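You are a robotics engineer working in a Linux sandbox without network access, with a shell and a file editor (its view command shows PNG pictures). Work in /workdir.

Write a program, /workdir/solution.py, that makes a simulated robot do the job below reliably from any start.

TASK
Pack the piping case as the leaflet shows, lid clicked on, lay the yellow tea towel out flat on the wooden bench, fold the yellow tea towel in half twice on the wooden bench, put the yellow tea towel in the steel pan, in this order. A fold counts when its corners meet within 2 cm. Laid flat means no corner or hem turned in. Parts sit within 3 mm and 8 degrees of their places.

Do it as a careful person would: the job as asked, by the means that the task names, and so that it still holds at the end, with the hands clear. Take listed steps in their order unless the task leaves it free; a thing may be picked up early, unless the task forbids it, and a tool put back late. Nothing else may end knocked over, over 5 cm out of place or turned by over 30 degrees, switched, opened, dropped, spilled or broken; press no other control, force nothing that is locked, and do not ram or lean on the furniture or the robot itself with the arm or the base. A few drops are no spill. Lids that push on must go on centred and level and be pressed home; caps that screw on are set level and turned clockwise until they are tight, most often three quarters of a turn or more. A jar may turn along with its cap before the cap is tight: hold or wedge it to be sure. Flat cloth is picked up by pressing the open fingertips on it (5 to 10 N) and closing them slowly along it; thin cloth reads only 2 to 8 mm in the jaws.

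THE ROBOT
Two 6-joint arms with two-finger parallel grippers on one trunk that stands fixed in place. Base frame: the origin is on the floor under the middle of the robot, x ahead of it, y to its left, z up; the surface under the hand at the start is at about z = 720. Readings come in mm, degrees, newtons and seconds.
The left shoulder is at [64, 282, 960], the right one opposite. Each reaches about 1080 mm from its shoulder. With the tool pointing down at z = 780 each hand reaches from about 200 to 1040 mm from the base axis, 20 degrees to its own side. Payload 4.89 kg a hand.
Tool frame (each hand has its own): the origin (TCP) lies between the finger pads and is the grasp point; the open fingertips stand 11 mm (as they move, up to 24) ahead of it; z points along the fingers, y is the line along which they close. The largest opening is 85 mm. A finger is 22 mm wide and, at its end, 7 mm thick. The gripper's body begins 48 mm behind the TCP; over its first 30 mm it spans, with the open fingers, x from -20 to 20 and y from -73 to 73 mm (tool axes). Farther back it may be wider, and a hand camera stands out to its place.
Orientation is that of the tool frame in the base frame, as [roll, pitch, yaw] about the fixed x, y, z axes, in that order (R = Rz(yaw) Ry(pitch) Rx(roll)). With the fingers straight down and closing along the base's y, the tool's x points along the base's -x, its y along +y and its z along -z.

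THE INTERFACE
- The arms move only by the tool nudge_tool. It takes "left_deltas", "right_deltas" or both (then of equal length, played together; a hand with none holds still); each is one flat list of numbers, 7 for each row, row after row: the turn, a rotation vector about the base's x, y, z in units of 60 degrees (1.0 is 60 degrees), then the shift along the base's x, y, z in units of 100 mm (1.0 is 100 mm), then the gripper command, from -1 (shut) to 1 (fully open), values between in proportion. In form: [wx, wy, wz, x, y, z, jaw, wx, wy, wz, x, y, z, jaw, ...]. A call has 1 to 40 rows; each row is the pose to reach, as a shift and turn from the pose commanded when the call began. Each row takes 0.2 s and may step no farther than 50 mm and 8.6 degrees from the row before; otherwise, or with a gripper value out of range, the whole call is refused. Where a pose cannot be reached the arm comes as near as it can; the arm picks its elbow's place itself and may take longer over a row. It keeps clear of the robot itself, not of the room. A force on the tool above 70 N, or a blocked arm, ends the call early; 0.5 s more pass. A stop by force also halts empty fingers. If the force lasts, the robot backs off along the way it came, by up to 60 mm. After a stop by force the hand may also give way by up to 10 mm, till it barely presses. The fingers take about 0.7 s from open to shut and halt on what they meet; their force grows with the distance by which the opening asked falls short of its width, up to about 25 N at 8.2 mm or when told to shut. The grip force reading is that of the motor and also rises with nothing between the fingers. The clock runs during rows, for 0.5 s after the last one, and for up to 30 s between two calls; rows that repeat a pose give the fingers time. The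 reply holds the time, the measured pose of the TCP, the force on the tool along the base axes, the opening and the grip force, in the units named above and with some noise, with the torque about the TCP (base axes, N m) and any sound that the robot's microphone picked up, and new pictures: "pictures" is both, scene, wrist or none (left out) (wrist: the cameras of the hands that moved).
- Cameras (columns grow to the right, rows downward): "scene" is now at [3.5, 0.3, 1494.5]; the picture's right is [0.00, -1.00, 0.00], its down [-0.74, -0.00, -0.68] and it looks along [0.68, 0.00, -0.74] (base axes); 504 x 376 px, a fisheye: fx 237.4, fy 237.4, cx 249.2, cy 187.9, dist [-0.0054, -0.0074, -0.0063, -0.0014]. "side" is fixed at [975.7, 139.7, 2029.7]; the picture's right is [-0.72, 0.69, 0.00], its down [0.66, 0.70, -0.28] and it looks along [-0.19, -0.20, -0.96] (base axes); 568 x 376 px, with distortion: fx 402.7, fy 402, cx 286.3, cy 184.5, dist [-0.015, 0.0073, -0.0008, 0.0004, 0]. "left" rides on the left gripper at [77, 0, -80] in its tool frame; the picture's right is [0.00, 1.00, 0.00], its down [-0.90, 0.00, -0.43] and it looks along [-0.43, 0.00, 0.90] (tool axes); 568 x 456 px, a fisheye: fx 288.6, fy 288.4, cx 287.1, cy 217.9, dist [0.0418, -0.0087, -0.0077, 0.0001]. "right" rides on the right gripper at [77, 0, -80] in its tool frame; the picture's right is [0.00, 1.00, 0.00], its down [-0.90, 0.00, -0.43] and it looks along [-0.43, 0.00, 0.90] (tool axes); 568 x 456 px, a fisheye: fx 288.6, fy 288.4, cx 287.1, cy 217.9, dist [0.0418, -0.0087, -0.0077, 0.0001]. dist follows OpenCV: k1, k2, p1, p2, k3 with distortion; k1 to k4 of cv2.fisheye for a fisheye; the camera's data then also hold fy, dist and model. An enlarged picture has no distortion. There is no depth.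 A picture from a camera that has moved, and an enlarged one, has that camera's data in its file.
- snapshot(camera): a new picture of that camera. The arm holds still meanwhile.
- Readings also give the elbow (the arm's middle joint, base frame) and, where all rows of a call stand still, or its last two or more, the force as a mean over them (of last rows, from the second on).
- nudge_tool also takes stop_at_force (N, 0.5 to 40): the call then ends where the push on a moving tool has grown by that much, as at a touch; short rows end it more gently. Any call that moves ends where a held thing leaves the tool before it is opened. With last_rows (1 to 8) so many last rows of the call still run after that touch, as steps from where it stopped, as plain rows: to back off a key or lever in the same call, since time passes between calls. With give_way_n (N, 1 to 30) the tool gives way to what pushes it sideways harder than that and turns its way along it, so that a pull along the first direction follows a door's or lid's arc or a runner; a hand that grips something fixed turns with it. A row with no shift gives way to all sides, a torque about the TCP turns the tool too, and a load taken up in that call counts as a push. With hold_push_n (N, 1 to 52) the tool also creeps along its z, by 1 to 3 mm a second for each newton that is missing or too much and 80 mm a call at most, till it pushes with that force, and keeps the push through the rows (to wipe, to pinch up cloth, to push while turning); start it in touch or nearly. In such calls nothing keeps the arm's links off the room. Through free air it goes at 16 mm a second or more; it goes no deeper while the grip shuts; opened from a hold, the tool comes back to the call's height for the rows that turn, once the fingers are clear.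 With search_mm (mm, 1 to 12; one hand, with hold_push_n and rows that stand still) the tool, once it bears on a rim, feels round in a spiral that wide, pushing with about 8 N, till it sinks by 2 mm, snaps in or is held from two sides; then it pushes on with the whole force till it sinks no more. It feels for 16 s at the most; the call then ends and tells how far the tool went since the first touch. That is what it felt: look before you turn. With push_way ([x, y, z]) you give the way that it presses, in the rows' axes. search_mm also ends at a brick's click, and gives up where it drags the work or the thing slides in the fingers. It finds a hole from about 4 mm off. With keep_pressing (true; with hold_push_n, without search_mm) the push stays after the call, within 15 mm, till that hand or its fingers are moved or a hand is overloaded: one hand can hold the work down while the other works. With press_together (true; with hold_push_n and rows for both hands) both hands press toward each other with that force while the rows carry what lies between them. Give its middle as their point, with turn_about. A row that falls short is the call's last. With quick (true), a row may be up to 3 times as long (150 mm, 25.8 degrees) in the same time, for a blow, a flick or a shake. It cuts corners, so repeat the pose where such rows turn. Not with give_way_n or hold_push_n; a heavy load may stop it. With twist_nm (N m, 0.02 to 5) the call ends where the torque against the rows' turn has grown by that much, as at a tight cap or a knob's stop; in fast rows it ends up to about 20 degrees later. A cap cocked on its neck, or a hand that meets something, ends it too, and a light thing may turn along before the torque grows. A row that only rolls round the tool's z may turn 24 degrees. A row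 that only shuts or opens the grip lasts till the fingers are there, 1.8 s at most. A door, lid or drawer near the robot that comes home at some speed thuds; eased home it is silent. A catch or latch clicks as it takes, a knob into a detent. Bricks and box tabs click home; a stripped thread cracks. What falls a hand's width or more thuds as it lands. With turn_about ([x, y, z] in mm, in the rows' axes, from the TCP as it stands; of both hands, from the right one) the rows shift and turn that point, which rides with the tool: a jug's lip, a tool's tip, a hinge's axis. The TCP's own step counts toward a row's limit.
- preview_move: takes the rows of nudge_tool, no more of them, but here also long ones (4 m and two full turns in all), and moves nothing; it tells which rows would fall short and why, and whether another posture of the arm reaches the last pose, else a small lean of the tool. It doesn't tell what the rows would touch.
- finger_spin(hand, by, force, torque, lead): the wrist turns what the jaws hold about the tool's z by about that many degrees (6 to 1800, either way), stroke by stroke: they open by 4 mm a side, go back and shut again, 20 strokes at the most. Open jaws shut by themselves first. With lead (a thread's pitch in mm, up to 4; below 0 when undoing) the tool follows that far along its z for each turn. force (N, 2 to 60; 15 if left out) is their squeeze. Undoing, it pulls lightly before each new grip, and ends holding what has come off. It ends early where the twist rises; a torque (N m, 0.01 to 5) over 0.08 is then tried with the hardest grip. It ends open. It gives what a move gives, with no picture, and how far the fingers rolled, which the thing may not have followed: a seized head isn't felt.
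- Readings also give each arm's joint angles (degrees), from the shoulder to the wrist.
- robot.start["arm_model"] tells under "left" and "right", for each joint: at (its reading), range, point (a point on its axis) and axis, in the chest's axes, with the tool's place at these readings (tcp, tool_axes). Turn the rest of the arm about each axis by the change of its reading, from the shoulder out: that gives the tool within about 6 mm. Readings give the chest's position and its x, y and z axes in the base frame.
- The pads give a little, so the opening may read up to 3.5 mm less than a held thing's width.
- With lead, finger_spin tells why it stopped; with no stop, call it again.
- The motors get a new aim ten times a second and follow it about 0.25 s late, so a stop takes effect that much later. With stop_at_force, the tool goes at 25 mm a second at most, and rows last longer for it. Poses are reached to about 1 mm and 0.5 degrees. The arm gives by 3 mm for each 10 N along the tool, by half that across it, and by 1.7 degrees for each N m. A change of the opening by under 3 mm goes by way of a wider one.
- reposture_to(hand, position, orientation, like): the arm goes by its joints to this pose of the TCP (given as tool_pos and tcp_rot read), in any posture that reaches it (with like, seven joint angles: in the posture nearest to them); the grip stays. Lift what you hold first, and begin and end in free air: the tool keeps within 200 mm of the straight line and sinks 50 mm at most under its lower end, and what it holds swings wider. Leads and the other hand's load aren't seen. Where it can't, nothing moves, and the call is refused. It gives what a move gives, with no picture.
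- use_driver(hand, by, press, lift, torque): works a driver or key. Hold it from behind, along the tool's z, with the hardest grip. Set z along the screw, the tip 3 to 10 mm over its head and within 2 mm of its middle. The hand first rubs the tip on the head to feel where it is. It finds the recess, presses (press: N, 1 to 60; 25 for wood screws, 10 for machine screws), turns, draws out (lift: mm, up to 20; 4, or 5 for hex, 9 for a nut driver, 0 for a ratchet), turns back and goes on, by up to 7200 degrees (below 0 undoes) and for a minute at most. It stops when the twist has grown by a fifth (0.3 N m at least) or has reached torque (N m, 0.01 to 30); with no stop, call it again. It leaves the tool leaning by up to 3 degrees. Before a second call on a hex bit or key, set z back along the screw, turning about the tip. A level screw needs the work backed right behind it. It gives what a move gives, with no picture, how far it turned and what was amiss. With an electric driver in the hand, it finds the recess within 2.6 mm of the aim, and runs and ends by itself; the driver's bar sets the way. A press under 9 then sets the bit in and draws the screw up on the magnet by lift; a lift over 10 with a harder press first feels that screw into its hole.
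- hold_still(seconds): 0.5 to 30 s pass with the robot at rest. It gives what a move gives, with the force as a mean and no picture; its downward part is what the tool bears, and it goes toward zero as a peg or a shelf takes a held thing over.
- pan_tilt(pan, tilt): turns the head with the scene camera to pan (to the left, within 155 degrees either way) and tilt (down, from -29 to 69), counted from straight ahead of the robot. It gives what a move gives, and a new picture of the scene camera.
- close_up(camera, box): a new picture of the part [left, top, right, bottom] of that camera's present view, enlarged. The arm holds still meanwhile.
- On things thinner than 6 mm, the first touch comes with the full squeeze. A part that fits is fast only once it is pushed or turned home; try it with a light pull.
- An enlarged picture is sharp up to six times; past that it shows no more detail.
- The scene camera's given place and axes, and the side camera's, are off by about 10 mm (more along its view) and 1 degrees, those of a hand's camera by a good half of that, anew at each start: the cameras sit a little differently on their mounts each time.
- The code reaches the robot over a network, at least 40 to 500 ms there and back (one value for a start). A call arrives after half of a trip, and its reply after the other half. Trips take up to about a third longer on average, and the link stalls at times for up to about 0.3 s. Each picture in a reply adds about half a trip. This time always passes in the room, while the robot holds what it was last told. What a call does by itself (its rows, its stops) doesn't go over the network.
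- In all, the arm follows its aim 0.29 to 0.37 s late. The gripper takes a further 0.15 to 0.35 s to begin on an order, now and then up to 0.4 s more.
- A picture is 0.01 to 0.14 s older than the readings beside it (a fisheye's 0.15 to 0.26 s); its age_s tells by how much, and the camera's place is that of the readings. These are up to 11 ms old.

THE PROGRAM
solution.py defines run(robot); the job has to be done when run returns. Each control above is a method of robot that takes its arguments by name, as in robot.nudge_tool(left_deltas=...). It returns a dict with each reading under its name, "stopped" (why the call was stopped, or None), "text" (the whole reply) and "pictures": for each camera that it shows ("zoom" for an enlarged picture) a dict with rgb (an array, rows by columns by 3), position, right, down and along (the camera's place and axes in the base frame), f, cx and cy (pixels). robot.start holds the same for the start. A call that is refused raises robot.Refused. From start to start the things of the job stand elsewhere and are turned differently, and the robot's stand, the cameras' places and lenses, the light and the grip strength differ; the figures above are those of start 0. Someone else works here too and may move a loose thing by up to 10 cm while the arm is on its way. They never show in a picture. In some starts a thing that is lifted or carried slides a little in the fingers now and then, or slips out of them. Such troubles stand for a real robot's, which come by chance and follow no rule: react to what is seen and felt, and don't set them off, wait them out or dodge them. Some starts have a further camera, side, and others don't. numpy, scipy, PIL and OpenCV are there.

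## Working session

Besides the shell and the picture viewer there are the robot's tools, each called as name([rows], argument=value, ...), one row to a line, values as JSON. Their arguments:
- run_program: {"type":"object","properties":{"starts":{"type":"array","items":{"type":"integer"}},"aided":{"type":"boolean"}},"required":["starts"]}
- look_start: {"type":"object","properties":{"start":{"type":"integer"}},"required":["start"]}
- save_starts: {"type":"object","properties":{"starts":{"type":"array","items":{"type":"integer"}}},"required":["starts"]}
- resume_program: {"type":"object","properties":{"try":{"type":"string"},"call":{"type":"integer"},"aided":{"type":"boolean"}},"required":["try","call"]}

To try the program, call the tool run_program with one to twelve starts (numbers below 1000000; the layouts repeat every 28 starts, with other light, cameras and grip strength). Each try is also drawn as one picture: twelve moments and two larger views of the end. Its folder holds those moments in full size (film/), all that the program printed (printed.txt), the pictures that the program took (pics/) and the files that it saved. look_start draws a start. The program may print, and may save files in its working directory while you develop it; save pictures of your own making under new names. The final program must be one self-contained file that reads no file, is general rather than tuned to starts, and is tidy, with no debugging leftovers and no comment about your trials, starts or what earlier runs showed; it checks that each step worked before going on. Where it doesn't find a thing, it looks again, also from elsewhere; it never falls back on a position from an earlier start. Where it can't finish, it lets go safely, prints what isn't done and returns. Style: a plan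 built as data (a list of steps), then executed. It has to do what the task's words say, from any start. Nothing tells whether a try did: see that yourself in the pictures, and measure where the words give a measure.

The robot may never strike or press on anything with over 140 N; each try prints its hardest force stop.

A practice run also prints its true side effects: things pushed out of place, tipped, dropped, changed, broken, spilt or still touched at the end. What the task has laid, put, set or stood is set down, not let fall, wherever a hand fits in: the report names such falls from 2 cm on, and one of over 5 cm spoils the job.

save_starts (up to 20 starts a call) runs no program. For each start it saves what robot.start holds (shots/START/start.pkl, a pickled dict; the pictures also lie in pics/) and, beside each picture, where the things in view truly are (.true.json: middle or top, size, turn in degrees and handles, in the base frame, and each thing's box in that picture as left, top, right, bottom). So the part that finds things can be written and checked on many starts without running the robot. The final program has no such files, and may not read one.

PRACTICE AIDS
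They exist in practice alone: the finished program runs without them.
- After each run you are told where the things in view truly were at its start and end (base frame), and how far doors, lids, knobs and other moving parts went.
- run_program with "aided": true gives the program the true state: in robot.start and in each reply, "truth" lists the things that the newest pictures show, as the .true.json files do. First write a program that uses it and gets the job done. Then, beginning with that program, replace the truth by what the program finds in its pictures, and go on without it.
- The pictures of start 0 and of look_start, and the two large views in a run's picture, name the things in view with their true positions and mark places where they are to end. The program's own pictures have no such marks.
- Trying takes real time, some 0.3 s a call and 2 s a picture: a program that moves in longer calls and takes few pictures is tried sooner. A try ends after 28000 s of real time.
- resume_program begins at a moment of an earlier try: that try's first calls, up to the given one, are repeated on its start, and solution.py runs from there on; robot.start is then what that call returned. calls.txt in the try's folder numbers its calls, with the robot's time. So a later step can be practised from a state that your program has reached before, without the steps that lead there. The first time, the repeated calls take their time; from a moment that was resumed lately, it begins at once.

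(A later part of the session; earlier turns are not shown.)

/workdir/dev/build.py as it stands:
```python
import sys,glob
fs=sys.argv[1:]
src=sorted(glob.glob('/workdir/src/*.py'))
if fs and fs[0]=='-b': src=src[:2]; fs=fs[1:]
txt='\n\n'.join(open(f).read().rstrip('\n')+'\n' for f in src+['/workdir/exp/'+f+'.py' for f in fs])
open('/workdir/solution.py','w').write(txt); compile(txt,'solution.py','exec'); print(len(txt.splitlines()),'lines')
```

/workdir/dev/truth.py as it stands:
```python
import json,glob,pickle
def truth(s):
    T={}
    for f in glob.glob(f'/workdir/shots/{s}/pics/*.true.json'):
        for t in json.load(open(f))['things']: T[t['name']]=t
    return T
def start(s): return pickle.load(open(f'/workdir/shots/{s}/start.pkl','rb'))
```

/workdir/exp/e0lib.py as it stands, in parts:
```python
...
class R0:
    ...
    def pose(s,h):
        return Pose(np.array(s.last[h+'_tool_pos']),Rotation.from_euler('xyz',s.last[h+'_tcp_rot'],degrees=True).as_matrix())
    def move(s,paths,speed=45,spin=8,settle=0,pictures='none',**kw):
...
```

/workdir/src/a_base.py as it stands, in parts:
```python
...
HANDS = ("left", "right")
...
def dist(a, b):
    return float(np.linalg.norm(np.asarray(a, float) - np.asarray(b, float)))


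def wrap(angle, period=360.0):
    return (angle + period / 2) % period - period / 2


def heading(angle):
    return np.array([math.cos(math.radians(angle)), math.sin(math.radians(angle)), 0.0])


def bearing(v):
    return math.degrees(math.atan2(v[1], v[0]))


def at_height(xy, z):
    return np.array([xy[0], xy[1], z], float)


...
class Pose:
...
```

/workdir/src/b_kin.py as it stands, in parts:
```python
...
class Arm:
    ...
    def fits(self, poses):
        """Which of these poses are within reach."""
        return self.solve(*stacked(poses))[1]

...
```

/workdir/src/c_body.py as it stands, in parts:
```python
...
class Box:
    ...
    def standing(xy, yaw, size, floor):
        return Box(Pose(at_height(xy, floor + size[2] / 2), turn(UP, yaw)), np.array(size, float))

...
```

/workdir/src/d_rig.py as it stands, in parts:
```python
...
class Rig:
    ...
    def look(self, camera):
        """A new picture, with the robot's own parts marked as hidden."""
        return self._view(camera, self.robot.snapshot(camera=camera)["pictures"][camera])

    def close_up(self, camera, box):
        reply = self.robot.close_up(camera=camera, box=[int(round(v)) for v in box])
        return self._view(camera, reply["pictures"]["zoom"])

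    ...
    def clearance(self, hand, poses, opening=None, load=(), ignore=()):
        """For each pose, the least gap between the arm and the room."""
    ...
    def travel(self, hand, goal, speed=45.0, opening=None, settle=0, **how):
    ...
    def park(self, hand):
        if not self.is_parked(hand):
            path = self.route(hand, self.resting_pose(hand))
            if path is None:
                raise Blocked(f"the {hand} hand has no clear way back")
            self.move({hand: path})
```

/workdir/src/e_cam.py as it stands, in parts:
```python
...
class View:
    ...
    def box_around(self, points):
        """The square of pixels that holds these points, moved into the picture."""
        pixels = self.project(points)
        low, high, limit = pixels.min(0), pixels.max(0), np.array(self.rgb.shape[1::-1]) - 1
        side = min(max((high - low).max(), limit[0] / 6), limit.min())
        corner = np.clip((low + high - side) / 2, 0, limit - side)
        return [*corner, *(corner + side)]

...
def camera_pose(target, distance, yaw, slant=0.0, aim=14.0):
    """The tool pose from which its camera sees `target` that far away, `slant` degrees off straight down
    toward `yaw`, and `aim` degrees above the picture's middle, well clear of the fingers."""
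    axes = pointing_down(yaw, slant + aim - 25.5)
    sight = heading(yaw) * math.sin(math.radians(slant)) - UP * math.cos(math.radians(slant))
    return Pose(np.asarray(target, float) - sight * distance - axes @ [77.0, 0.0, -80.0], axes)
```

View /workdir/view/a.png

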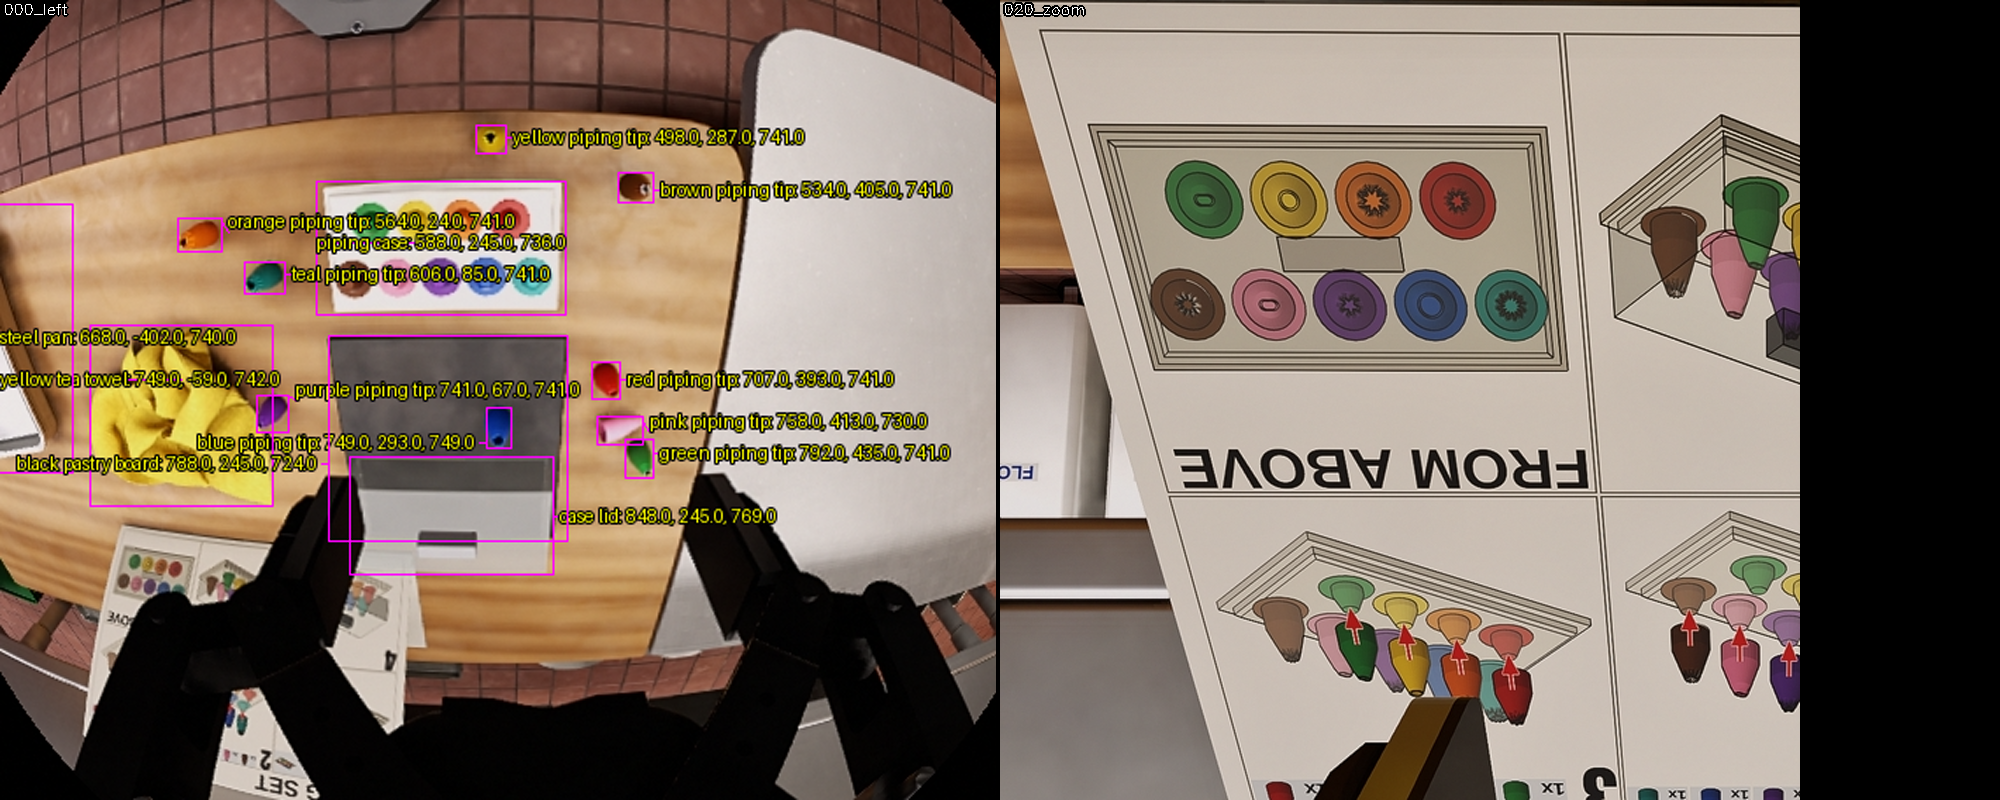

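```bash
cd /workdir && cat > exp/rec.py <<'E'

# ======== development only: logs every call, keeps readings beside pictures
import json as _json
_LOG=[]
def log(*a):
    if not _LOG: _LOG.append(open('log.txt','a'))
    print(*a,file=_LOG[0],flush=True)
def _js(o): return o.tolist() if hasattr(o,'tolist') else str(o)
class Rec:
    def __init__(s,robot):
        s._r=robot; s.start=robot.start; s.Refused=robot.Refused; s.truth={}; s.n=0; s.tag=''; s.last=robot.start; s.t0=time.time()
        s._take(robot.start); s.f=open('shots.jsonl','a')
    def _take(s,r):
        tr=r.get('truth')
        if tr:
            for t in (tr['things'] if isinstance(tr,dict) else tr): s.truth[t['name']]=t
        if 'left_tool_pos' in r: s.last=r
    def __getattr__(s,name):
        def call(**kw):
            t=time.time(); r=getattr(s._r,name)(**kw); s._take(r)
            if name!='preview_move': s.n+=1
            hands=[h for h in HANDS if h+'_deltas' in kw]
            odd=[f'{k}:{str(v)[:90]}' for k,v in r.items() if not k.startswith(('left_','right_','left joints','right joints','chest','head','stopped')) and k not in('text','pictures','time','truth')]
            log(f"#{s.n} t{r.get('time',0):.0f} r{time.time()-s.t0:.0f} {name[:5]}",kw.get('camera',''),*[f"{h[0]}{len(kw[h+'_deltas'])//7} {r[h+'_tool_pos']} F{r.get(h+'_mean force',r[h+'_ft_force'])} w{r[h+'_gripper_width']} g{r[h+'_finger_force']}" for h in hands],(r.get('stopped') or '')[:60],*odd)
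            for cam,p in (r.get('pictures') or {}).items():
                print(_json.dumps(dict(n=s.n,cam=cam,camera=kw.get('camera',cam),tag=s.tag,pic={k:v for k,v in p.items() if k!='rgb'},reading={k:v for k,v in s.last.items() if k.startswith(('left_','right_'))},truth=s.truth),default=_js),file=s.f,flush=True)
            return r
        return call
E
cat > exp/d1.py <<'E'
def run(robot):
    robot=Rec(robot); rig=Rig(robot); T=robot.truth
    for h in HANDS: rig.move({h:[Pose(at_height(rig.pose(h).p,1130),rig.pose(h).r)]})
    for h in HANDS: rig.park(h)
    robot.tag='scene0'; rig.look('scene')
    B=np.array(T['wooden bench']['top']); by=T['wooden bench']['yaw']-90; by=wrap(by,180)
    if abs(by)>40 and B[1]<-200: by=-abs(by)
    robot.tag='scene1'; rig.reading=robot.pan_tilt(pan=bearing(B),tilt=48)
    back,left=heading(by),heading(by+90)
    rig.things['leaflet']=Box.standing(B+back*(448-337+96),by,(193,560,265),720)
    L=T['case lid']; rig.things['lid']=Box.standing(L['centre'],L['yaw'],(194,106,92),720)
    def go(hand,target,distance,swings=(0,30,-30,60,-60,90,-90),slants=(0,12,24,36,48),yaw=None,aim=14,opening=85):
        out=bearing(target-rig.arms[hand].base) if yaw is None else yaw
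        c=sorted([(sl+abs(sw-swings[0])*.2+(f-1)*30,sl,sw,f) for sl in slants for sw in swings for f in (1,1.3,1.7)])
        P=[camera_pose(target,distance*f,out+sw,sl,aim) for _,sl,sw,f in c]
        ok=rig.arms[hand].fits(P)&(rig.clearance(hand,P)>20)
        for k in np.flatnonzero(ok)[:4]:
            try: rig.travel(hand,P[k],opening=opening,settle=1); log('view',robot.tag,c[k]); return True
            except Blocked as e: log('blocked',e)
        log('NOVIEW',robot.tag); return False
    C=at_height(T['piping case']['centre'],733)
    for hand,us in (('right',(-330,0)),('left',(330,0))):
        for u in us:
            robot.tag=f'survey{u}'
            if go(hand,B+left*u,480,yaw=by,aim=5): rig.look(hand)
        for sw in ((0,70,-70) if hand=='left' or C[1]<50 else (0,)):
            robot.tag=f'case{sw}'
            if go(hand,C,200,swings=(sw,sw*.7,sw*.4)):
                v=rig.look(hand)
                if sw==0: rig.close_up(hand,v.box_around(C+np.array([[70,110,0],[-70,-110,0],[70,-110,0],[-70,110,0]])))
        if hand=='right': rig.park(hand)
    near=lambda p:min(HANDS,key=lambda h:dist(rig.arms[h].base[:2],p[:2])-(100 if h=='left' else 0))
    K=at_height(L['centre'],811); hand=near(K); robot.tag='lid'
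    if go(hand,K,170):
        v=rig.look(hand); rig.close_up(hand,v.box_around(K+np.array([[40,40,0],[-40,-40,0]])))
    tips=[(n,np.array(t['centre'])) for n,t in T.items() if 'piping tip' in n]
    for n,p in sorted(tips,key=lambda t:(near(t[1]),bearing(t[1]-C))):
        hand=near(p); robot.tag=n.split()[0]
        if go(hand,p,170,aim=2,opening=44,slants=(12,24,36,48)):
            v=rig.look(hand)
            if robot.tag in('pink','green','red','teal'): rig.close_up(hand,v.box_around(p+np.array([[30,30,22],[-30,-30,-22],[30,-30,22],[-30,30,-22]])))
    log(robot.last['text'])
E
python dev/build.py rec d1; python - <<'E'
import sys; sys.path.insert(0,'/workdir/dev')
from truth import truth
for s in range(28):
    T=truth(s); b=T['wooden bench']; L=T.get('piping case leaflet')
    print(s,b['top'][:2],b['yaw'],'case',T['piping case']['centre'][:2],T['piping case']['yaw'],'lid',T['case lid']['centre'],T['case lid']['yaw'],L and (L['centre'],L['yaw']),'Y',T['yellow piping tip']['centre'][:2],T['yellow tea towel']['centre'][:2],[n.split()[0] for n,t in T.items() if t.get('tilt',0)>10])
E
```

```text
647 lines
0 [821.0, -90.0] 90.0 case [588.0, 245.0] -90.0 lid [848.0, 245.0, 769.0] -90.0 None Y [498.0, 287.0] [749.0, -59.0] ['pink']
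1 [921.0, -40.0] 90.0 case [688.0, 295.0] -90.0 lid [945.0, 299.0, 769.0] -91.0 None Y [591.0, 269.0] [789.0, -35.0] ['teal']
2 [821.0, -390.0] 90.0 case [558.0, -117.0] 93.0 lid [848.0, -55.0, 769.0] -90.0 None Y [745.0, -5.0] [772.0, -401.0] ['pink']
3 [871.0, -40.0] 90.0 case [624.0, 390.0] 94.0 lid [898.0, 295.0, 769.0] -90.0 None Y [846.0, 155.0] [777.0, -94.0] []
4 [871.0, -190.0] 90.0 case [646.0, 86.0] -90.0 lid [907.0, 203.0, 769.0] 84.0 None Y [740.0, -34.0] [727.0, -215.0] ['red', 'teal']
5 [871.0, -40.0] 90.0 case [637.0, 350.0] -85.0 lid [898.0, 295.0, 769.0] -90.0 None Y [777.0, 237.0] [711.0, 2.0] ['pink']
6 [721.0, -90.0] 90.0 case [459.0, 289.0] 86.0 lid [748.0, 245.0, 769.0] -90.0 None Y [634.0, 214.0] [651.0, -100.0] ['orange']
7 [785.0, 22.0] 135.0 case [384.0, 94.0] -45.0 lid [544.0, 294.0, 769.0] 128.0 ([855.0, 242.0, 853.0], -45.0) Y [784.0, 122.0] [695.0, -73.0] []
8 [920.0, -90.0] 90.0 case [675.0, 254.0] -85.0 lid [948.0, 245.0, 769.0] -90.0 None Y [837.0, 293.0] [778.0, -140.0] []
9 [620.0, 210.0] 90.0 case [363.0, 556.0] -93.0 lid [648.0, 545.0, 769.0] -90.0 None Y [558.0, 627.0] [542.0, 222.0] []
10 [871.0, -90.0] 90.0 case [624.0, 242.0] -91.0 lid [898.0, 245.0, 769.0] -90.0 None Y [876.0, 24.0] [711.0, -113.0] ['teal']
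11 [771.0, -140.0] 90.0 case [513.0, 188.0] -97.0 lid [798.0, 195.0, 769.0] -90.0 None Y [619.0, 376.0] [736.0, -108.0] []
12 [871.0, -40.0] 90.0 case [611.0, 387.0] 106.0 lid [918.0, 284.0, 769.0] -88.0 None Y [741.0, 386.0] [820.0, -58.0] ['pink']
13 [820.0, -140.0] 90.0 case [552.0, 223.0] -90.0 lid [848.0, 195.0, 769.0] -90.0 None Y [762.0, 127.0] [781.0, -98.0] ['blue']
14 [871.0, -40.0] 90.0 case [590.0, 357.0] -88.0 lid [898.0, 295.0, 769.0] -90.0 None Y [818.0, 462.0] [735.0, -45.0] []
15 [821.0, 10.0] 90.0 case [588.0, 345.0] -90.0 lid [849.0, 425.0, 769.0] 104.0 None Y [650.0, 150.0] [745.0, 63.0] []
16 [920.0, -40.0] 90.0 case [688.0, 295.0] -90.0 lid [937.0, 201.0, 769.0] 83.0 None Y [779.0, 382.0] [772.0, -20.0] []
17 [721.0, -90.0] 90.0 case [488.0, 245.0] -90.0 lid [748.0, 245.0, 769.0] -90.0 None Y [572.0, 55.0] [654.0, -103.0] ['blue', 'brown']
18 [871.0, -90.0] 90.0 case [639.0, 245.0] -93.0 lid [933.0, 188.0, 768.0] -92.0 None Y [827.0, 53.0] [757.0, -163.0] ['orange', 'brown']
19 [821.0, -90.0] 90.0 case [588.0, 245.0] -90.0 lid [848.0, 245.0, 769.0] -90.0 None Y [765.0, 394.0] [694.0, -105.0] ['brown']
20 [870.0, 160.0] 90.0 case [636.0, 426.0] -91.0 lid [882.0, 419.0, 769.0] 93.0 None Y [784.0, 576.0] [822.0, 116.0] []
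21 [750.0, 481.0] 135.0 case [317.0, 524.0] -38.0 lid [515.0, 767.0, 769.0] 148.0 None Y [298.0, 794.0] [620.0, 364.0] ['orange']
22 [621.0, -590.0] 90.0 case [388.0, -255.0] -90.0 lid [683.0, -212.0, 768.0] -86.0 None Y [482.0, -243.0] [549.0, -630.0] ['green']
23 [920.0, -90.0] 90.0 case [663.0, 247.0] -92.0 lid [949.0, 317.0, 769.0] 99.0 None Y [844.0, 240.0] [817.0, -145.0] []
24 [871.0, -40.0] 90.0 case [638.0, 287.0] -88.0 lid [913.0, 304.0, 769.0] 99.0 None Y [907.0, 86.0] [731.0, -80.0] ['brown']
25 [721.0, 110.0] 90.0 case [475.0, 453.0] -81.0 lid [748.0, 445.0, 769.0] -90.0 None Y [616.0, 532.0] [650.0, 132.0] []
26 [621.0, -490.0] 90.0 case [383.0, -38.0] 91.0 lid [648.0, -80.0, 769.0] 102.0 ([838.0, -433.0, 853.0], -91.0) Y [646.0, -217.0] [557.0, -526.0] []
27 [621.0, -390.0] 90.0 case [388.0, -55.0] -90.0 lid [649.0, -40.0, 769.0] -90.0 ([841.0, -257.0, 853.0], -88.0) Y [564.0, -105.0] [499.0, -405.0] []
```

```bash
cd /workdir && sed -i 's/Box.standing(B+back\*(448-337+96),by,(193,560,265),720)/Box.standing(B+back*(448-337+110)+left*30,by,(193,640,265),720)/' exp/d1.py && python dev/build.py rec d1
```

```text
647 lines
```

run_program(starts=[0,1,2,4,7,8,9,11,18,21,22,26], aided=true)

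```text
start 0: the program ran to its end; ended at 83 s after 50 calls; force stops 0; side effects: none; picture: runs/010_start0/film.png
truly, at the start (base frame, mm): piping case middle [588.0, 245.0, 736.0], turned -90.0 degrees; red piping tip middle [707.0, 393.0, 741.0], turned -164.0 degrees; orange piping tip middle [564.0, 24.0, 741.0], turned -38.0 degrees; yellow piping tip middle [498.0, 287.0, 741.0], turned 143.0 degrees; green piping tip middle [792.0, 435.0, 741.0], turned -49.0 degrees; teal piping tip middle [606.0, 85.0, 741.0], turned -19.0 degrees; blue piping tip middle [749.0, 293.0, 749.0], turned 7.0 degrees; purple piping tip middle [741.0, 67.0, 741.0], turned 118.0 degrees; pink piping tip middle [758.0, 413.0, 730.0], turned -162.0 degrees; brown piping tip middle [534.0, 405.0, 741.0], turned 171.0 degrees; case lid middle [848.0, 245.0, 769.0], turned -90.0 degrees; yellow tea towel middle [749.0, -59.0, 742.0], its own corners [[742.0, -10.0, 721.0], [664.0, -95.0, 721.0], [774.0, -170.0, 721.0], [873.0, 30.0, 721.0]], 29% lying open; wooden bench top [821.0, -90.0, 720.0], turned 90.0 degrees; towel pan top [668.0, -402.0, 724.0], turned -80.0 degrees; steel pan middle [668.0, -402.0, 740.0], turned -80.0 degrees; black pastry board middle [788.0, 245.0, 724.0], turned -90.0 degrees
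truly, at the end (base frame, mm): piping case middle [588.0, 245.0, 736.0], turned -90.0 degrees; red piping tip middle [707.0, 393.0, 741.0], turned -164.0 degrees; orange piping tip middle [564.0, 24.0, 741.0], turned -38.0 degrees; yellow piping tip middle [498.0, 287.0, 741.0], turned 143.0 degrees; green piping tip middle [792.0, 435.0, 741.0], turned -49.0 degrees; teal piping tip middle [606.0, 85.0, 741.0], turned -19.0 degrees; blue piping tip middle [749.0, 293.0, 749.0], turned 7.0 degrees; purple piping tip middle [741.0, 67.0, 741.0], turned 118.0 degrees; pink piping tip middle [758.0, 413.0, 730.0], turned -162.0 degrees; brown piping tip middle [534.0, 405.0, 741.0], turned 171.0 degrees; case lid middle [848.0, 245.0, 769.0], turned -90.0 degrees; yellow tea towel middle [749.0, -59.0, 742.0], its own corners [[742.0, -10.0, 721.0], [664.0, -95.0, 721.0], [774.0, -170.0, 721.0], [873.0, 30.0, 721.0]], 29% lying open; wooden bench top [821.0, -90.0, 720.0], turned 90.0 degrees; towel pan top [668.0, -402.0, 724.0], turned -80.0 degrees; black pastry board middle [788.0, 245.0, 724.0], turned -90.0 degrees

start 1: the program ran to its end; ended at 77 s after 50 calls; force stops 0; side effects: none; picture: runs/010_start1/film.png
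truly, at the start (base frame, mm): piping case middle [688.0, 295.0, 736.0], turned -90.0 degrees; red piping tip middle [744.0, 501.0, 741.0], turned 113.0 degrees; orange piping tip middle [851.0, 262.0, 749.0], turned -52.0 degrees; yellow piping tip middle [591.0, 269.0, 741.0], turned -37.0 degrees; green piping tip middle [617.0, 426.0, 741.0], turned -109.0 degrees; teal piping tip middle [841.0, 463.0, 730.0], turned 1.0 degrees; blue piping tip middle [837.0, 87.0, 741.0], turned 131.0 degrees; purple piping tip middle [793.0, 253.0, 749.0], turned -4.0 degrees; pink piping tip middle [874.0, 479.0, 741.0], turned 1.0 degrees; brown piping tip middle [918.0, 135.0, 741.0], turned 120.0 degrees; case lid middle [945.0, 299.0, 769.0], turned -91.0 degrees; yellow tea towel middle [789.0, -35.0, 743.0], its own corners [[791.0, 10.0, 721.0], [702.0, -68.0, 727.0], [752.0, -187.0, 721.0], [912.0, 63.0, 721.0]], 29% lying open; wooden bench top [921.0, -40.0, 720.0], turned 90.0 degrees; towel pan top [863.0, -425.0, 724.0], turned -86.0 degrees; black pastry board middle [885.0, 300.0, 724.0], turned -91.0 degrees
truly, at the end (base frame, mm): piping case middle [688.0, 295.0, 736.0], turned -90.0 degrees; red piping tip middle [744.0, 501.0, 741.0], turned 113.0 degrees; orange piping tip middle [851.0, 262.0, 749.0], turned -52.0 degrees; yellow piping tip middle [591.0, 269.0, 741.0], turned -37.0 degrees; green piping tip middle [617.0, 426.0, 741.0], turned -109.0 degrees; teal piping tip middle [841.0, 463.0, 730.0], turned 1.0 degrees; blue piping tip middle [837.0, 87.0, 741.0], turned 131.0 degrees; purple piping tip middle [793.0, 253.0, 749.0], turned -4.0 degrees; pink piping tip middle [874.0, 479.0, 741.0], turned 1.0 degrees; brown piping tip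 middle [918.0, 135.0, 741.0], turned 120.0 degrees; case lid middle [945.0, 299.0, 769.0], turned -91.0 degrees; yellow tea towel middle [789.0, -35.0, 743.0], its own corners [[791.0, 10.0, 721.0], [702.0, -68.0, 727.0], [752.0, -187.0, 721.0], [912.0, 63.0, 721.0]], 29% lying open; wooden bench top [921.0, -40.0, 720.0], turned 90.0 degrees; towel pan top [863.0, -425.0, 724.0], turned -86.0 degrees; black pastry board middle [885.0, 300.0, 724.0], turned -91.0 degrees

start 2: the program ran to its end; ended at 90 s after 54 calls; force stops 0; side effects: none; picture: runs/010_start2/film.png
truly, at the start (base frame, mm): piping case middle [558.0, -117.0, 736.0], turned 93.0 degrees; red piping tip middle [678.0, 120.0, 741.0], turned -40.0 degrees; orange piping tip middle [669.0, 28.0, 749.0], turned -94.0 degrees; yellow piping tip middle [745.0, -5.0, 749.0], turned 52.0 degrees; green piping tip middle [653.0, -152.0, 741.0], turned -164.0 degrees; teal piping tip middle [533.0, 101.0, 741.0], turned 174.0 degrees; blue piping tip middle [807.0, -208.0, 741.0], turned -76.0 degrees; purple piping tip middle [723.0, -89.0, 749.0], turned -84.0 degrees; pink piping tip middle [744.0, 111.0, 730.0], turned -133.0 degrees; brown piping tip middle [650.0, -267.0, 741.0], turned -143.0 degrees; case lid middle [848.0, -55.0, 769.0], turned -90.0 degrees; yellow tea towel middle [772.0, -401.0, 743.0], its own corners [[751.0, -364.0, 721.0], [698.0, -465.0, 738.0], [742.0, -535.0, 726.0], [879.0, -314.0, 721.0]], 28% lying open; wooden bench top [821.0, -390.0, 720.0], turned 90.0 degrees; towel pan top [707.0, -715.0, 724.0], turned -75.0 degrees; black pastry board middle [788.0, -55.0, 724.0], turned -90.0 degrees
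truly, at the end (base frame, mm): piping case middle [558.0, -117.0, 736.0], turned 93.0 degrees; red piping tip middle [678.0, 120.0, 741.0], turned -40.0 degrees; orange piping tip middle [669.0, 28.0, 749.0], turned -94.0 degrees; yellow piping tip middle [745.0, -5.0, 749.0], turned 52.0 degrees; green piping tip middle [653.0, -152.0, 741.0], turned -164.0 degrees; teal piping tip middle [533.0, 101.0, 741.0], turned 174.0 degrees; blue piping tip middle [807.0, -208.0, 741.0], turned -76.0 degrees; purple piping tip middle [723.0, -89.0, 749.0], turned -84.0 degrees; pink piping tip middle [744.0, 111.0, 730.0], turned -133.0 degrees; brown piping tip middle [650.0, -267.0, 741.0], turned -143.0 degrees; case lid middle [848.0, -55.0, 769.0], turned -90.0 degrees; yellow tea towel middle [772.0, -401.0, 743.0], its own corners [[751.0, -364.0, 721.0], [698.0, -465.0, 738.0], [742.0, -535.0, 726.0], [879.0, -314.0, 721.0]], 28% lying open; wooden bench top [821.0, -390.0, 720.0], turned 90.0 degrees; towel pan top [707.0, -715.0, 724.0], turned -75.0 degrees; black pastry board middle [788.0, -55.0, 724.0], turned -90.0 degrees; piping case leaflet middle [1018.0, -424.0, 853.0], turned -84.0 degrees

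start 4: the program ran to its end; ended at 78 s after 50 calls; force stops 0; side effects: none; picture: runs/010_start4/film.png
truly, at the start (base frame, mm): piping case middle [646.0, 86.0, 736.0], turned -90.0 degrees; red piping tip middle [782.0, 313.0, 730.0], turned 1.0 degrees; orange piping tip middle [551.0, 174.0, 741.0], turned -168.0 degrees; yellow piping tip middle [740.0, -34.0, 741.0], turned 122.0 degrees; green piping tip middle [922.0, 46.0, 749.0], turned 164.0 degrees; teal piping tip middle [861.0, -31.0, 730.0], turned -131.0 degrees; blue piping tip middle [711.0, 303.0, 741.0], turned 145.0 degrees; purple piping tip middle [618.0, 289.0, 741.0], turned 83.0 degrees; pink piping tip middle [790.0, 41.0, 749.0], turned -66.0 degrees; brown piping tip middle [911.0, 354.0, 741.0], turned -13.0 degrees; case lid middle [907.0, 203.0, 769.0], turned 84.0 degrees; yellow tea towel middle [727.0, -215.0, 743.0], its own corners [[729.0, -173.0, 721.0], [638.0, -241.0, 731.0], [694.0, -360.0, 721.0], [866.0, -149.0, 722.0]], 27% lying open; wooden bench top [871.0, -190.0, 720.0], turned 90.0 degrees; towel pan top [809.0, -516.0, 724.0], turned -107.0 degrees; steel pan middle [809.0, -516.0, 740.0], turned -107.0 degrees
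truly, at the end (base frame, mm): piping case middle [646.0, 86.0, 736.0], turned -90.0 degrees; red piping tip middle [782.0, 313.0, 730.0], turned 1.0 degrees; orange piping tip middle [551.0, 174.0, 741.0], turned -168.0 degrees; yellow piping tip middle [740.0, -34.0, 741.0], turned 122.0 degrees; green piping tip middle [922.0, 46.0, 749.0], turned 164.0 degrees; teal piping tip middle [861.0, -31.0, 730.0], turned -131.0 degrees; blue piping tip middle [711.0, 303.0, 741.0], turned 145.0 degrees; purple piping tip middle [618.0, 289.0, 741.0], turned 83.0 degrees; pink piping tip middle [790.0, 41.0, 749.0], turned -66.0 degrees; brown piping tip middle [911.0, 354.0, 741.0], turned -13.0 degrees; case lid middle [907.0, 203.0, 769.0], turned 84.0 degrees; yellow tea towel middle [727.0, -215.0, 743.0], its own corners [[729.0, -173.0, 721.0], [638.0, -241.0, 731.0], [694.0, -360.0, 721.0], [866.0, -149.0, 722.0]], 27% lying open; wooden bench top [871.0, -190.0, 720.0], turned 90.0 degrees; towel pan top [809.0, -516.0, 724.0], turned -107.0 degrees; black pastry board middle [838.0, 145.0, 724.0], turned -90.0 degrees

start 7: the program ran to its end; ended at 75 s after 50 calls; force stops 0; side effects: none; picture: runs/010_start7/film.png
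truly, at the start (base frame, mm): piping case middle [384.0, 94.0, 736.0], turned -45.0 degrees; red piping tip middle [550.0, 46.0, 741.0], turned 122.0 degrees; orange piping tip middle [549.0, -49.0, 741.0], turned 161.0 degrees; yellow piping tip middle [784.0, 122.0, 741.0], turned 123.0 degrees; green piping tip middle [614.0, 383.0, 741.0], turned 114.0 degrees; teal piping tip middle [316.0, 29.0, 741.0], turned -18.0 degrees; blue piping tip middle [525.0, 114.0, 749.0], turned -160.0 degrees; purple piping tip middle [309.0, 240.0, 741.0], turned -135.0 degrees; pink piping tip middle [448.0, 151.0, 749.0], turned -62.0 degrees; brown piping tip middle [355.0, 358.0, 741.0], turned 42.0 degrees; case lid middle [544.0, 294.0, 769.0], turned 128.0 degrees; yellow tea towel middle [695.0, -73.0, 743.0], its own corners [[652.0, -63.0, 721.0], [694.0, -167.0, 735.0], [763.0, -167.0, 750.0], [693.0, 59.0, 723.0]], 24% lying open; wooden bench top [785.0, 22.0, 720.0], turned 135.0 degrees; towel pan top [938.0, -255.0, 724.0], turned -73.0 degrees; black pastry board middle [525.0, 235.0, 724.0], turned -45.0 degrees; piping case leaflet middle [855.0, 242.0, 853.0], turned -45.0 degrees
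truly, at the end (base frame, mm): piping case middle [384.0, 94.0, 736.0], turned -45.0 degrees; red piping tip middle [550.0, 46.0, 741.0], turned 122.0 degrees; orange piping tip middle [549.0, -49.0, 741.0], turned 161.0 degrees; yellow piping tip middle [784.0, 122.0, 741.0], turned 123.0 degrees; green piping tip middle [614.0, 383.0, 741.0], turned 114.0 degrees; teal piping tip middle [316.0, 29.0, 741.0], turned -18.0 degrees; blue piping tip middle [525.0, 114.0, 749.0], turned -160.0 degrees; purple piping tip middle [309.0, 240.0, 741.0], turned -135.0 degrees; pink piping tip middle [448.0, 151.0, 749.0], turned -62.0 degrees; brown piping tip middle [355.0, 358.0, 741.0], turned 42.0 degrees; case lid middle [544.0, 294.0, 769.0], turned 128.0 degrees; yellow tea towel middle [695.0, -73.0, 743.0], its own corners [[652.0, -63.0, 721.0], [694.0, -167.0, 735.0], [763.0, -167.0, 750.0], [693.0, 59.0, 723.0]], 24% lying open; wooden bench top [785.0, 22.0, 720.0], turned 135.0 degrees; towel pan top [938.0, -255.0, 724.0], turned -73.0 degrees; black pastry board middle [525.0, 235.0, 724.0], turned -45.0 degrees

start 8: the program ran to its end; ended at 81 s after 50 calls; force stops 0; side effects: none; picture: runs/010_start8/film.png
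truly, at the start (base frame, mm): piping case middle [675.0, 254.0, 736.0], turned -85.0 degrees; red piping tip middle [1099.0, 259.0, 741.0], turned 77.0 degrees; orange piping tip middle [907.0, 387.0, 741.0], turned -75.0 degrees; yellow piping tip middle [837.0, 293.0, 749.0], turned 136.0 degrees; green piping tip middle [736.0, 73.0, 741.0], turned 0.0 degrees; teal piping tip middle [740.0, 442.0, 741.0], turned 62.0 degrees; blue piping tip middle [865.0, 83.0, 741.0], turned -131.0 degrees; purple piping tip middle [810.0, 141.0, 749.0], turned 153.0 degrees; pink piping tip middle [831.0, 428.0, 741.0], turned 79.0 degrees; brown piping tip middle [790.0, 348.0, 749.0], turned 164.0 degrees; case lid middle [948.0, 245.0, 769.0], turned -90.0 degrees; yellow tea towel middle [778.0, -140.0, 741.0], its own corners [[749.0, -97.0, 721.0], [711.0, -195.0, 736.0], [740.0, -181.0, 766.0], [854.0, -2.0, 721.0]], 26% lying open; wooden bench top [920.0, -90.0, 720.0], turned 90.0 degrees; towel pan top [840.0, -360.0, 724.0], turned -89.0 degrees; black pastry board middle [888.0, 245.0, 724.0], turned -90.0 degrees
truly, at the end (base frame, mm): piping case middle [675.0, 254.0, 736.0], turned -85.0 degrees; red piping tip middle [1099.0, 259.0, 741.0], turned 77.0 degrees; orange piping tip middle [907.0, 387.0, 741.0], turned -75.0 degrees; yellow piping tip middle [837.0, 293.0, 749.0], turned 136.0 degrees; green piping tip middle [736.0, 73.0, 741.0], turned 0.0 degrees; teal piping tip middle [740.0, 442.0, 741.0], turned 62.0 degrees; blue piping tip middle [865.0, 83.0, 741.0], turned -131.0 degrees; purple piping tip middle [810.0, 141.0, 749.0], turned 153.0 degrees; pink piping tip middle [831.0, 428.0, 741.0], turned 79.0 degrees; brown piping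 tip middle [790.0, 348.0, 749.0], turned 164.0 degrees; case lid middle [948.0, 245.0, 769.0], turned -90.0 degrees; yellow tea towel middle [778.0, -140.0, 741.0], its own corners [[749.0, -97.0, 721.0], [711.0, -195.0, 736.0], [740.0, -181.0, 766.0], [854.0, -2.0, 721.0]], 26% lying open; wooden bench top [920.0, -90.0, 720.0], turned 90.0 degrees; towel pan top [840.0, -360.0, 724.0], turned -89.0 degrees; black pastry board middle [888.0, 245.0, 724.0], turned -90.0 degrees

start 9: the program ran to its end; ended at 84 s after 47 calls; force stops 0; side effects: none; picture: runs/010_start9/film.png
truly, at the start (base frame, mm): piping case middle [363.0, 556.0, 736.0], turned -93.0 degrees; red piping tip middle [489.0, 695.0, 741.0], turned -57.0 degrees; orange piping tip middle [585.0, 731.0, 741.0], turned -12.0 degrees; yellow piping tip middle [558.0, 627.0, 749.0], turned -124.0 degrees; green piping tip middle [507.0, 644.0, 749.0], turned -120.0 degrees; teal piping tip middle [415.0, 344.0, 741.0], turned -115.0 degrees; blue piping tip middle [743.0, 613.0, 741.0], turned 36.0 degrees; purple piping tip middle [485.0, 384.0, 741.0], turned -154.0 degrees; pink piping tip middle [560.0, 580.0, 749.0], turned 101.0 degrees; brown piping tip middle [646.0, 321.0, 741.0], turned 56.0 degrees; case lid middle [648.0, 545.0, 769.0], turned -90.0 degrees; yellow tea towel middle [542.0, 222.0, 742.0], its own corners [[541.0, 271.0, 721.0], [456.0, 205.0, 745.0], [460.0, 97.0, 722.0], [695.0, 274.0, 721.0]], 29% lying open; wooden bench top [620.0, 210.0, 720.0], turned 90.0 degrees; towel pan top [494.0, -127.0, 724.0], turned -61.0 degrees; black pastry board middle [588.0, 545.0, 724.0], turned -90.0 degrees; steel pan middle [494.0, -127.0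, 740.0], turned -61.0 degrees
truly, at the end (base frame, mm): piping case middle [363.0, 556.0, 736.0], turned -93.0 degrees; red piping tip middle [489.0, 695.0, 741.0], turned -57.0 degrees; orange piping tip middle [585.0, 731.0, 741.0], turned -12.0 degrees; yellow piping tip middle [558.0, 627.0, 749.0], turned -124.0 degrees; green piping tip middle [507.0, 644.0, 749.0], turned -120.0 degrees; teal piping tip middle [415.0, 344.0, 741.0], turned -115.0 degrees; blue piping tip middle [743.0, 613.0, 741.0], turned 36.0 degrees; purple piping tip middle [485.0, 384.0, 741.0], turned -154.0 degrees; pink piping tip middle [560.0, 580.0, 749.0], turned 101.0 degrees; brown piping tip middle [646.0, 321.0, 741.0], turned 56.0 degrees; case lid middle [648.0, 545.0, 769.0], turned -90.0 degrees; yellow tea towel middle [542.0, 222.0, 742.0], its own corners [[541.0, 271.0, 721.0], [456.0, 205.0, 745.0], [460.0, 97.0, 722.0], [695.0, 274.0, 721.0]], 29% lying open; wooden bench top [620.0, 210.0, 720.0], turned 90.0 degrees; towel pan top [494.0, -127.0, 724.0], turned -61.0 degrees; black pastry board middle [588.0, 545.0, 724.0], turned -90.0 degrees

start 11: the program ran to its end; ended at 69 s after 47 calls; force stops 0; side effects: none; picture: runs/010_start11/film.png
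truly, at the start (base frame, mm): piping case middle [513.0, 188.0, 736.0], turned -97.0 degrees; red piping tip middle [672.0, -23.0, 741.0], turned -20.0 degrees; orange piping tip middle [731.0, -5.0, 741.0], turned 54.0 degrees; yellow piping tip middle [619.0, 376.0, 741.0], turned 46.0 degrees; green piping tip middle [717.0, 343.0, 741.0], turned 160.0 degrees; blue piping tip middle [690.0, 214.0, 749.0], turned -159.0 degrees; purple piping tip middle [597.0, 18.0, 741.0], turned -71.0 degrees; pink piping tip middle [535.0, 347.0, 741.0], turned 74.0 degrees; brown piping tip middle [636.0, 133.0, 749.0], turned -153.0 degrees; case lid middle [798.0, 195.0, 769.0], turned -90.0 degrees; yellow tea towel middle [736.0, -108.0, 743.0], its own corners [[729.0, -58.0, 721.0], [646.0, -151.0, 721.0], [735.0, -236.0, 721.0], [865.0, -39.0, 721.0]], 29% lying open; wooden bench top [771.0, -140.0, 720.0], turned 90.0 degrees; towel pan top [754.0, -489.0, 724.0], turned -67.0 degrees; black pastry board middle [738.0, 195.0, 724.0], turned -90.0 degrees; steel pan middle [754.0, -489.0, 740.0], turned -67.0 degrees
truly, at the end (base frame, mm): piping case middle [513.0, 188.0, 736.0], turned -97.0 degrees; red piping tip middle [672.0, -23.0, 741.0], turned -20.0 degrees; orange piping tip middle [731.0, -5.0, 741.0], turned 54.0 degrees; yellow piping tip middle [619.0, 376.0, 741.0], turned 46.0 degrees; green piping tip middle [717.0, 343.0, 741.0], turned 160.0 degrees; blue piping tip middle [690.0, 214.0, 749.0], turned -159.0 degrees; purple piping tip middle [597.0, 18.0, 741.0], turned -71.0 degrees; pink piping tip middle [535.0, 347.0, 741.0], turned 74.0 degrees; brown piping tip middle [636.0, 133.0, 749.0], turned -153.0 degrees; case lid middle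 [798.0, 195.0, 769.0], turned -90.0 degrees; yellow tea towel middle [736.0, -108.0, 743.0], its own corners [[729.0, -58.0, 721.0], [646.0, -151.0, 721.0], [735.0, -236.0, 721.0], [865.0, -39.0, 721.0]], 29% lying open; wooden bench top [771.0, -140.0, 720.0], turned 90.0 degrees; towel pan top [754.0, -489.0, 724.0], turned -67.0 degrees; black pastry board middle [738.0, 195.0, 724.0], turned -90.0 degrees

start 18: the program ran to its end; ended at 82 s after 50 calls; force stops 0; side effects: none; picture: runs/010_start18/film.png
truly, at the start (base frame, mm): piping case middle [639.0, 245.0, 736.0], turned -93.0 degrees; red piping tip middle [785.0, 194.0, 749.0], turned 37.0 degrees; orange piping tip middle [909.0, 413.0, 730.0], turned -147.0 degrees; yellow piping tip middle [827.0, 53.0, 741.0], turned -90.0 degrees; green piping tip middle [683.0, 29.0, 741.0], turned -76.0 degrees; teal piping tip middle [543.0, 300.0, 741.0], turned 8.0 degrees; blue piping tip middle [973.0, 403.0, 741.0], turned 59.0 degrees; purple piping tip middle [738.0, 458.0, 741.0], turned -38.0 degrees; pink piping tip middle [814.0, 277.0, 749.0], turned -61.0 degrees; brown piping tip middle [814.0, 409.0, 730.0], turned 25.0 degrees; case lid middle [933.0, 188.0, 768.0], turned -92.0 degrees; yellow tea towel middle [757.0, -163.0, 742.0], its own corners [[755.0, -124.0, 721.0], [675.0, -199.0, 731.0], [696.0, -234.0, 728.0], [874.0, -67.0, 721.0]], 26% lying open; wooden bench top [871.0, -90.0, 720.0], turned 90.0 degrees; towel pan top [885.0, -371.0, 724.0], turned -70.0 degrees; steel pan middle [885.0, -371.0, 740.0], turned -70.0 degrees; black pastry board middle [838.0, 245.0, 724.0], turned -90.0 degrees
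truly, at the end (base frame, mm): piping case middle [639.0, 245.0, 736.0], turned -93.0 degrees; red piping tip middle [785.0, 194.0, 749.0], turned 37.0 degrees; orange piping tip middle [909.0, 413.0, 730.0], turned -147.0 degrees; yellow piping tip middle [827.0, 53.0, 741.0], turned -90.0 degrees; green piping tip middle [683.0, 29.0, 741.0], turned -76.0 degrees; teal piping tip middle [543.0, 300.0, 741.0], turned 8.0 degrees; blue piping tip middle [973.0, 403.0, 741.0], turned 59.0 degrees; purple piping tip middle [738.0, 458.0, 741.0], turned -38.0 degrees; pink piping tip middle [814.0, 277.0, 749.0], turned -61.0 degrees; brown piping tip middle [814.0, 409.0, 730.0], turned 25.0 degrees; case lid middle [933.0, 188.0, 768.0], turned -92.0 degrees; yellow tea towel middle [757.0, -163.0, 742.0], its own corners [[755.0, -124.0, 721.0], [675.0, -199.0, 731.0], [696.0, -234.0, 728.0], [874.0, -67.0, 721.0]], 26% lying open; wooden bench top [871.0, -90.0, 720.0], turned 90.0 degrees; towel pan top [885.0, -371.0, 724.0], turned -70.0 degrees; black pastry board middle [838.0, 245.0, 724.0], turned -90.0 degrees

start 21: the program ran to its end; ended at 81 s after 47 calls; force stops 0; side effects: none; picture: runs/010_start21/film.png
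truly, at the start (base frame, mm): piping case middle [317.0, 524.0, 736.0], turned -38.0 degrees; red piping tip middle [384.0, 873.0, 741.0], turned 14.0 degrees; orange piping tip middle [364.0, 582.0, 732.0], turned 131.0 degrees; yellow piping tip middle [298.0, 794.0, 741.0], turned -103.0 degrees; green piping tip middle [227.0, 698.0, 741.0], turned 79.0 degrees; teal piping tip middle [361.0, 733.0, 749.0], turned 166.0 degrees; blue piping tip middle [435.0, 583.0, 749.0], turned 156.0 degrees; purple piping tip middle [469.0, 460.0, 741.0], turned -85.0 degrees; pink piping tip middle [428.0, 656.0, 749.0], turned 159.0 degrees; brown piping tip middle [602.0, 594.0, 741.0], turned 84.0 degrees; case lid middle [515.0, 767.0, 769.0], turned 148.0 degrees; yellow tea towel middle [620.0, 364.0, 742.0], its own corners [[586.0, 408.0, 721.0], [579.0, 283.0, 721.0], [599.0, 290.0, 766.0], [668.0, 500.0, 721.0]], 25% lying open; wooden bench top [750.0, 481.0, 720.0], turned 135.0 degrees; towel pan top [983.0, 268.0, 724.0], turned -23.0 degrees
truly, at the end (base frame, mm): piping case middle [317.0, 524.0, 736.0], turned -38.0 degrees; red piping tip middle [384.0, 873.0, 741.0], turned 14.0 degrees; orange piping tip middle [364.0, 582.0, 732.0], turned 131.0 degrees; yellow piping tip middle [298.0, 794.0, 741.0], turned -103.0 degrees; green piping tip middle [227.0, 698.0, 741.0], turned 79.0 degrees; teal piping tip middle [361.0, 733.0, 749.0], turned 166.0 degrees; blue piping tip middle [435.0, 583.0, 749.0], turned 156.0 degrees; purple piping tip middle [469.0, 460.0, 741.0], turned -85.0 degrees; pink piping tip middle [428.0, 656.0, 749.0], turned 159.0 degrees; brown piping tip middle [602.0, 594.0, 741.0], turned 84.0 degrees; case lid middle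 [515.0, 767.0, 769.0], turned 148.0 degrees; yellow tea towel middle [620.0, 364.0, 742.0], its own corners [[586.0, 408.0, 721.0], [579.0, 283.0, 721.0], [599.0, 290.0, 766.0], [668.0, 500.0, 721.0]], 25% lying open; wooden bench top [750.0, 481.0, 720.0], turned 135.0 degrees; towel pan top [983.0, 268.0, 724.0], turned -23.0 degrees; black pastry board middle [482.0, 694.0, 724.0], turned -49.0 degrees; salsa cup middle [424.0, 679.0, 432.0], turned -48.0 degrees

start 22: the program ran to its end; ended at 91 s after 55 calls; force stops 0; side effects: none; picture: runs/010_start22/film.png
truly, at the start (base frame, mm): piping case middle [388.0, -255.0, 736.0], turned -90.0 degrees; red piping tip middle [630.0, -446.0, 741.0], turned -137.0 degrees; orange piping tip middle [465.0, -87.0, 741.0], turned -14.0 degrees; yellow piping tip middle [482.0, -243.0, 749.0], turned 114.0 degrees; green piping tip middle [566.0, -89.0, 730.0], turned -174.0 degrees; teal piping tip middle [297.0, -259.0, 741.0], turned -38.0 degrees; blue piping tip middle [421.0, -455.0, 741.0], turned -89.0 degrees; purple piping tip middle [681.0, -450.0, 741.0], turned -178.0 degrees; pink piping tip middle [528.0, -270.0, 749.0], turned -156.0 degrees; brown piping tip middle [524.0, -456.0, 741.0], turned 160.0 degrees; case lid middle [683.0, -212.0, 768.0], turned -86.0 degrees; yellow tea towel middle [549.0, -630.0, 745.0], its own corners [[545.0, -590.0, 721.0], [456.0, -670.0, 734.0], [492.0, -653.0, 768.0], [661.0, -548.0, 723.0]], 23% lying open; wooden bench top [621.0, -590.0, 720.0], turned 90.0 degrees; towel pan top [449.0, -922.0, 724.0], turned -78.0 degrees; black pastry board middle [588.0, -255.0, 724.0], turned -90.0 degrees
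truly, at the end (base frame, mm): piping case middle [388.0, -255.0, 736.0], turned -90.0 degrees; red piping tip middle [630.0, -446.0, 741.0], turned -137.0 degrees; orange piping tip middle [465.0, -87.0, 741.0], turned -14.0 degrees; yellow piping tip middle [482.0, -243.0, 749.0], turned 114.0 degrees; green piping tip middle [566.0, -89.0, 730.0], turned -174.0 degrees; teal piping tip middle [297.0, -259.0, 741.0], turned -38.0 degrees; blue piping tip middle [421.0, -455.0, 741.0], turned -89.0 degrees; purple piping tip middle [681.0, -450.0, 741.0], turned -178.0 degrees; pink piping tip middle [528.0, -270.0, 749.0], turned -156.0 degrees; brown piping tip middle [524.0, -456.0, 741.0], turned 160.0 degrees; case lid middle [683.0, -212.0, 768.0], turned -86.0 degrees; yellow tea towel middle [549.0, -630.0, 745.0], its own corners [[545.0, -590.0, 721.0], [456.0, -670.0, 734.0], [492.0, -653.0, 768.0], [661.0, -548.0, 723.0]], 23% lying open; wooden bench top [621.0, -590.0, 720.0], turned 90.0 degrees; towel pan top [449.0, -922.0, 724.0], turned -78.0 degrees; black pastry board middle [588.0, -255.0, 724.0], turned -90.0 degrees

start 26: the program ran to its end; ended at 103 s after 55 calls; force stops 0; side effects: none; picture: runs/010_start26/film.png
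truly, at the start (base frame, mm): piping case middle [383.0, -38.0, 736.0], turned 91.0 degrees; red piping tip middle [563.0, -362.0, 741.0], turned 63.0 degrees; orange piping tip middle [357.0, -227.0, 741.0], turned -93.0 degrees; yellow piping tip middle [646.0, -217.0, 749.0], turned -57.0 degrees; green piping tip middle [412.0, -172.0, 741.0], turned 101.0 degrees; teal piping tip middle [359.0, -375.0, 741.0], turned 100.0 degrees; blue piping tip middle [624.0, -304.0, 741.0], turned 32.0 degrees; purple piping tip middle [415.0, -226.0, 741.0], turned -62.0 degrees; pink piping tip middle [293.0, -170.0, 741.0], turned -102.0 degrees; brown piping tip middle [535.0, -188.0, 749.0], turned 12.0 degrees; case lid middle [648.0, -80.0, 769.0], turned 102.0 degrees; yellow tea towel middle [557.0, -526.0, 743.0], its own corners [[559.0, -478.0, 721.0], [468.0, -553.0, 724.0], [482.0, -558.0, 764.0], [696.0, -448.0, 721.0]], 26% lying open; wooden bench top [621.0, -490.0, 720.0], turned 90.0 degrees; towel pan top [475.0, -818.0, 724.0], turned -93.0 degrees; black pastry board middle [588.0, -155.0, 724.0], turned -90.0 degrees; piping case leaflet middle [838.0, -433.0, 853.0], turned -91.0 degrees
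truly, at the end (base frame, mm): piping case middle [383.0, -38.0, 736.0], turned 91.0 degrees; red piping tip middle [563.0, -362.0, 741.0], turned 63.0 degrees; orange piping tip middle [357.0, -227.0, 741.0], turned -93.0 degrees; yellow piping tip middle [646.0, -217.0, 749.0], turned -57.0 degrees; green piping tip middle [412.0, -172.0, 741.0], turned 101.0 degrees; teal piping tip middle [359.0, -375.0, 741.0], turned 100.0 degrees; blue piping tip middle [624.0, -304.0, 741.0], turned 32.0 degrees; purple piping tip middle [415.0, -226.0, 741.0], turned -62.0 degrees; pink piping tip middle [293.0, -170.0, 741.0], turned -102.0 degrees; brown piping tip middle [535.0, -188.0, 749.0], turned 12.0 degrees; case lid middle [648.0, -80.0, 769.0], turned 102.0 degrees; yellow tea towel middle [557.0, -526.0, 743.0], its own corners [[559.0, -478.0, 721.0], [468.0, -553.0, 724.0], [482.0, -558.0, 764.0], [696.0, -448.0, 721.0]], 26% lying open; wooden bench top [621.0, -490.0, 720.0], turned 90.0 degrees; towel pan top [475.0, -818.0, 724.0], turned -93.0 degrees; black pastry board middle [588.0, -155.0, 724.0], turned -90.0 degrees; piping case leaflet middle [838.0, -433.0, 853.0], turned -91.0 degrees
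```

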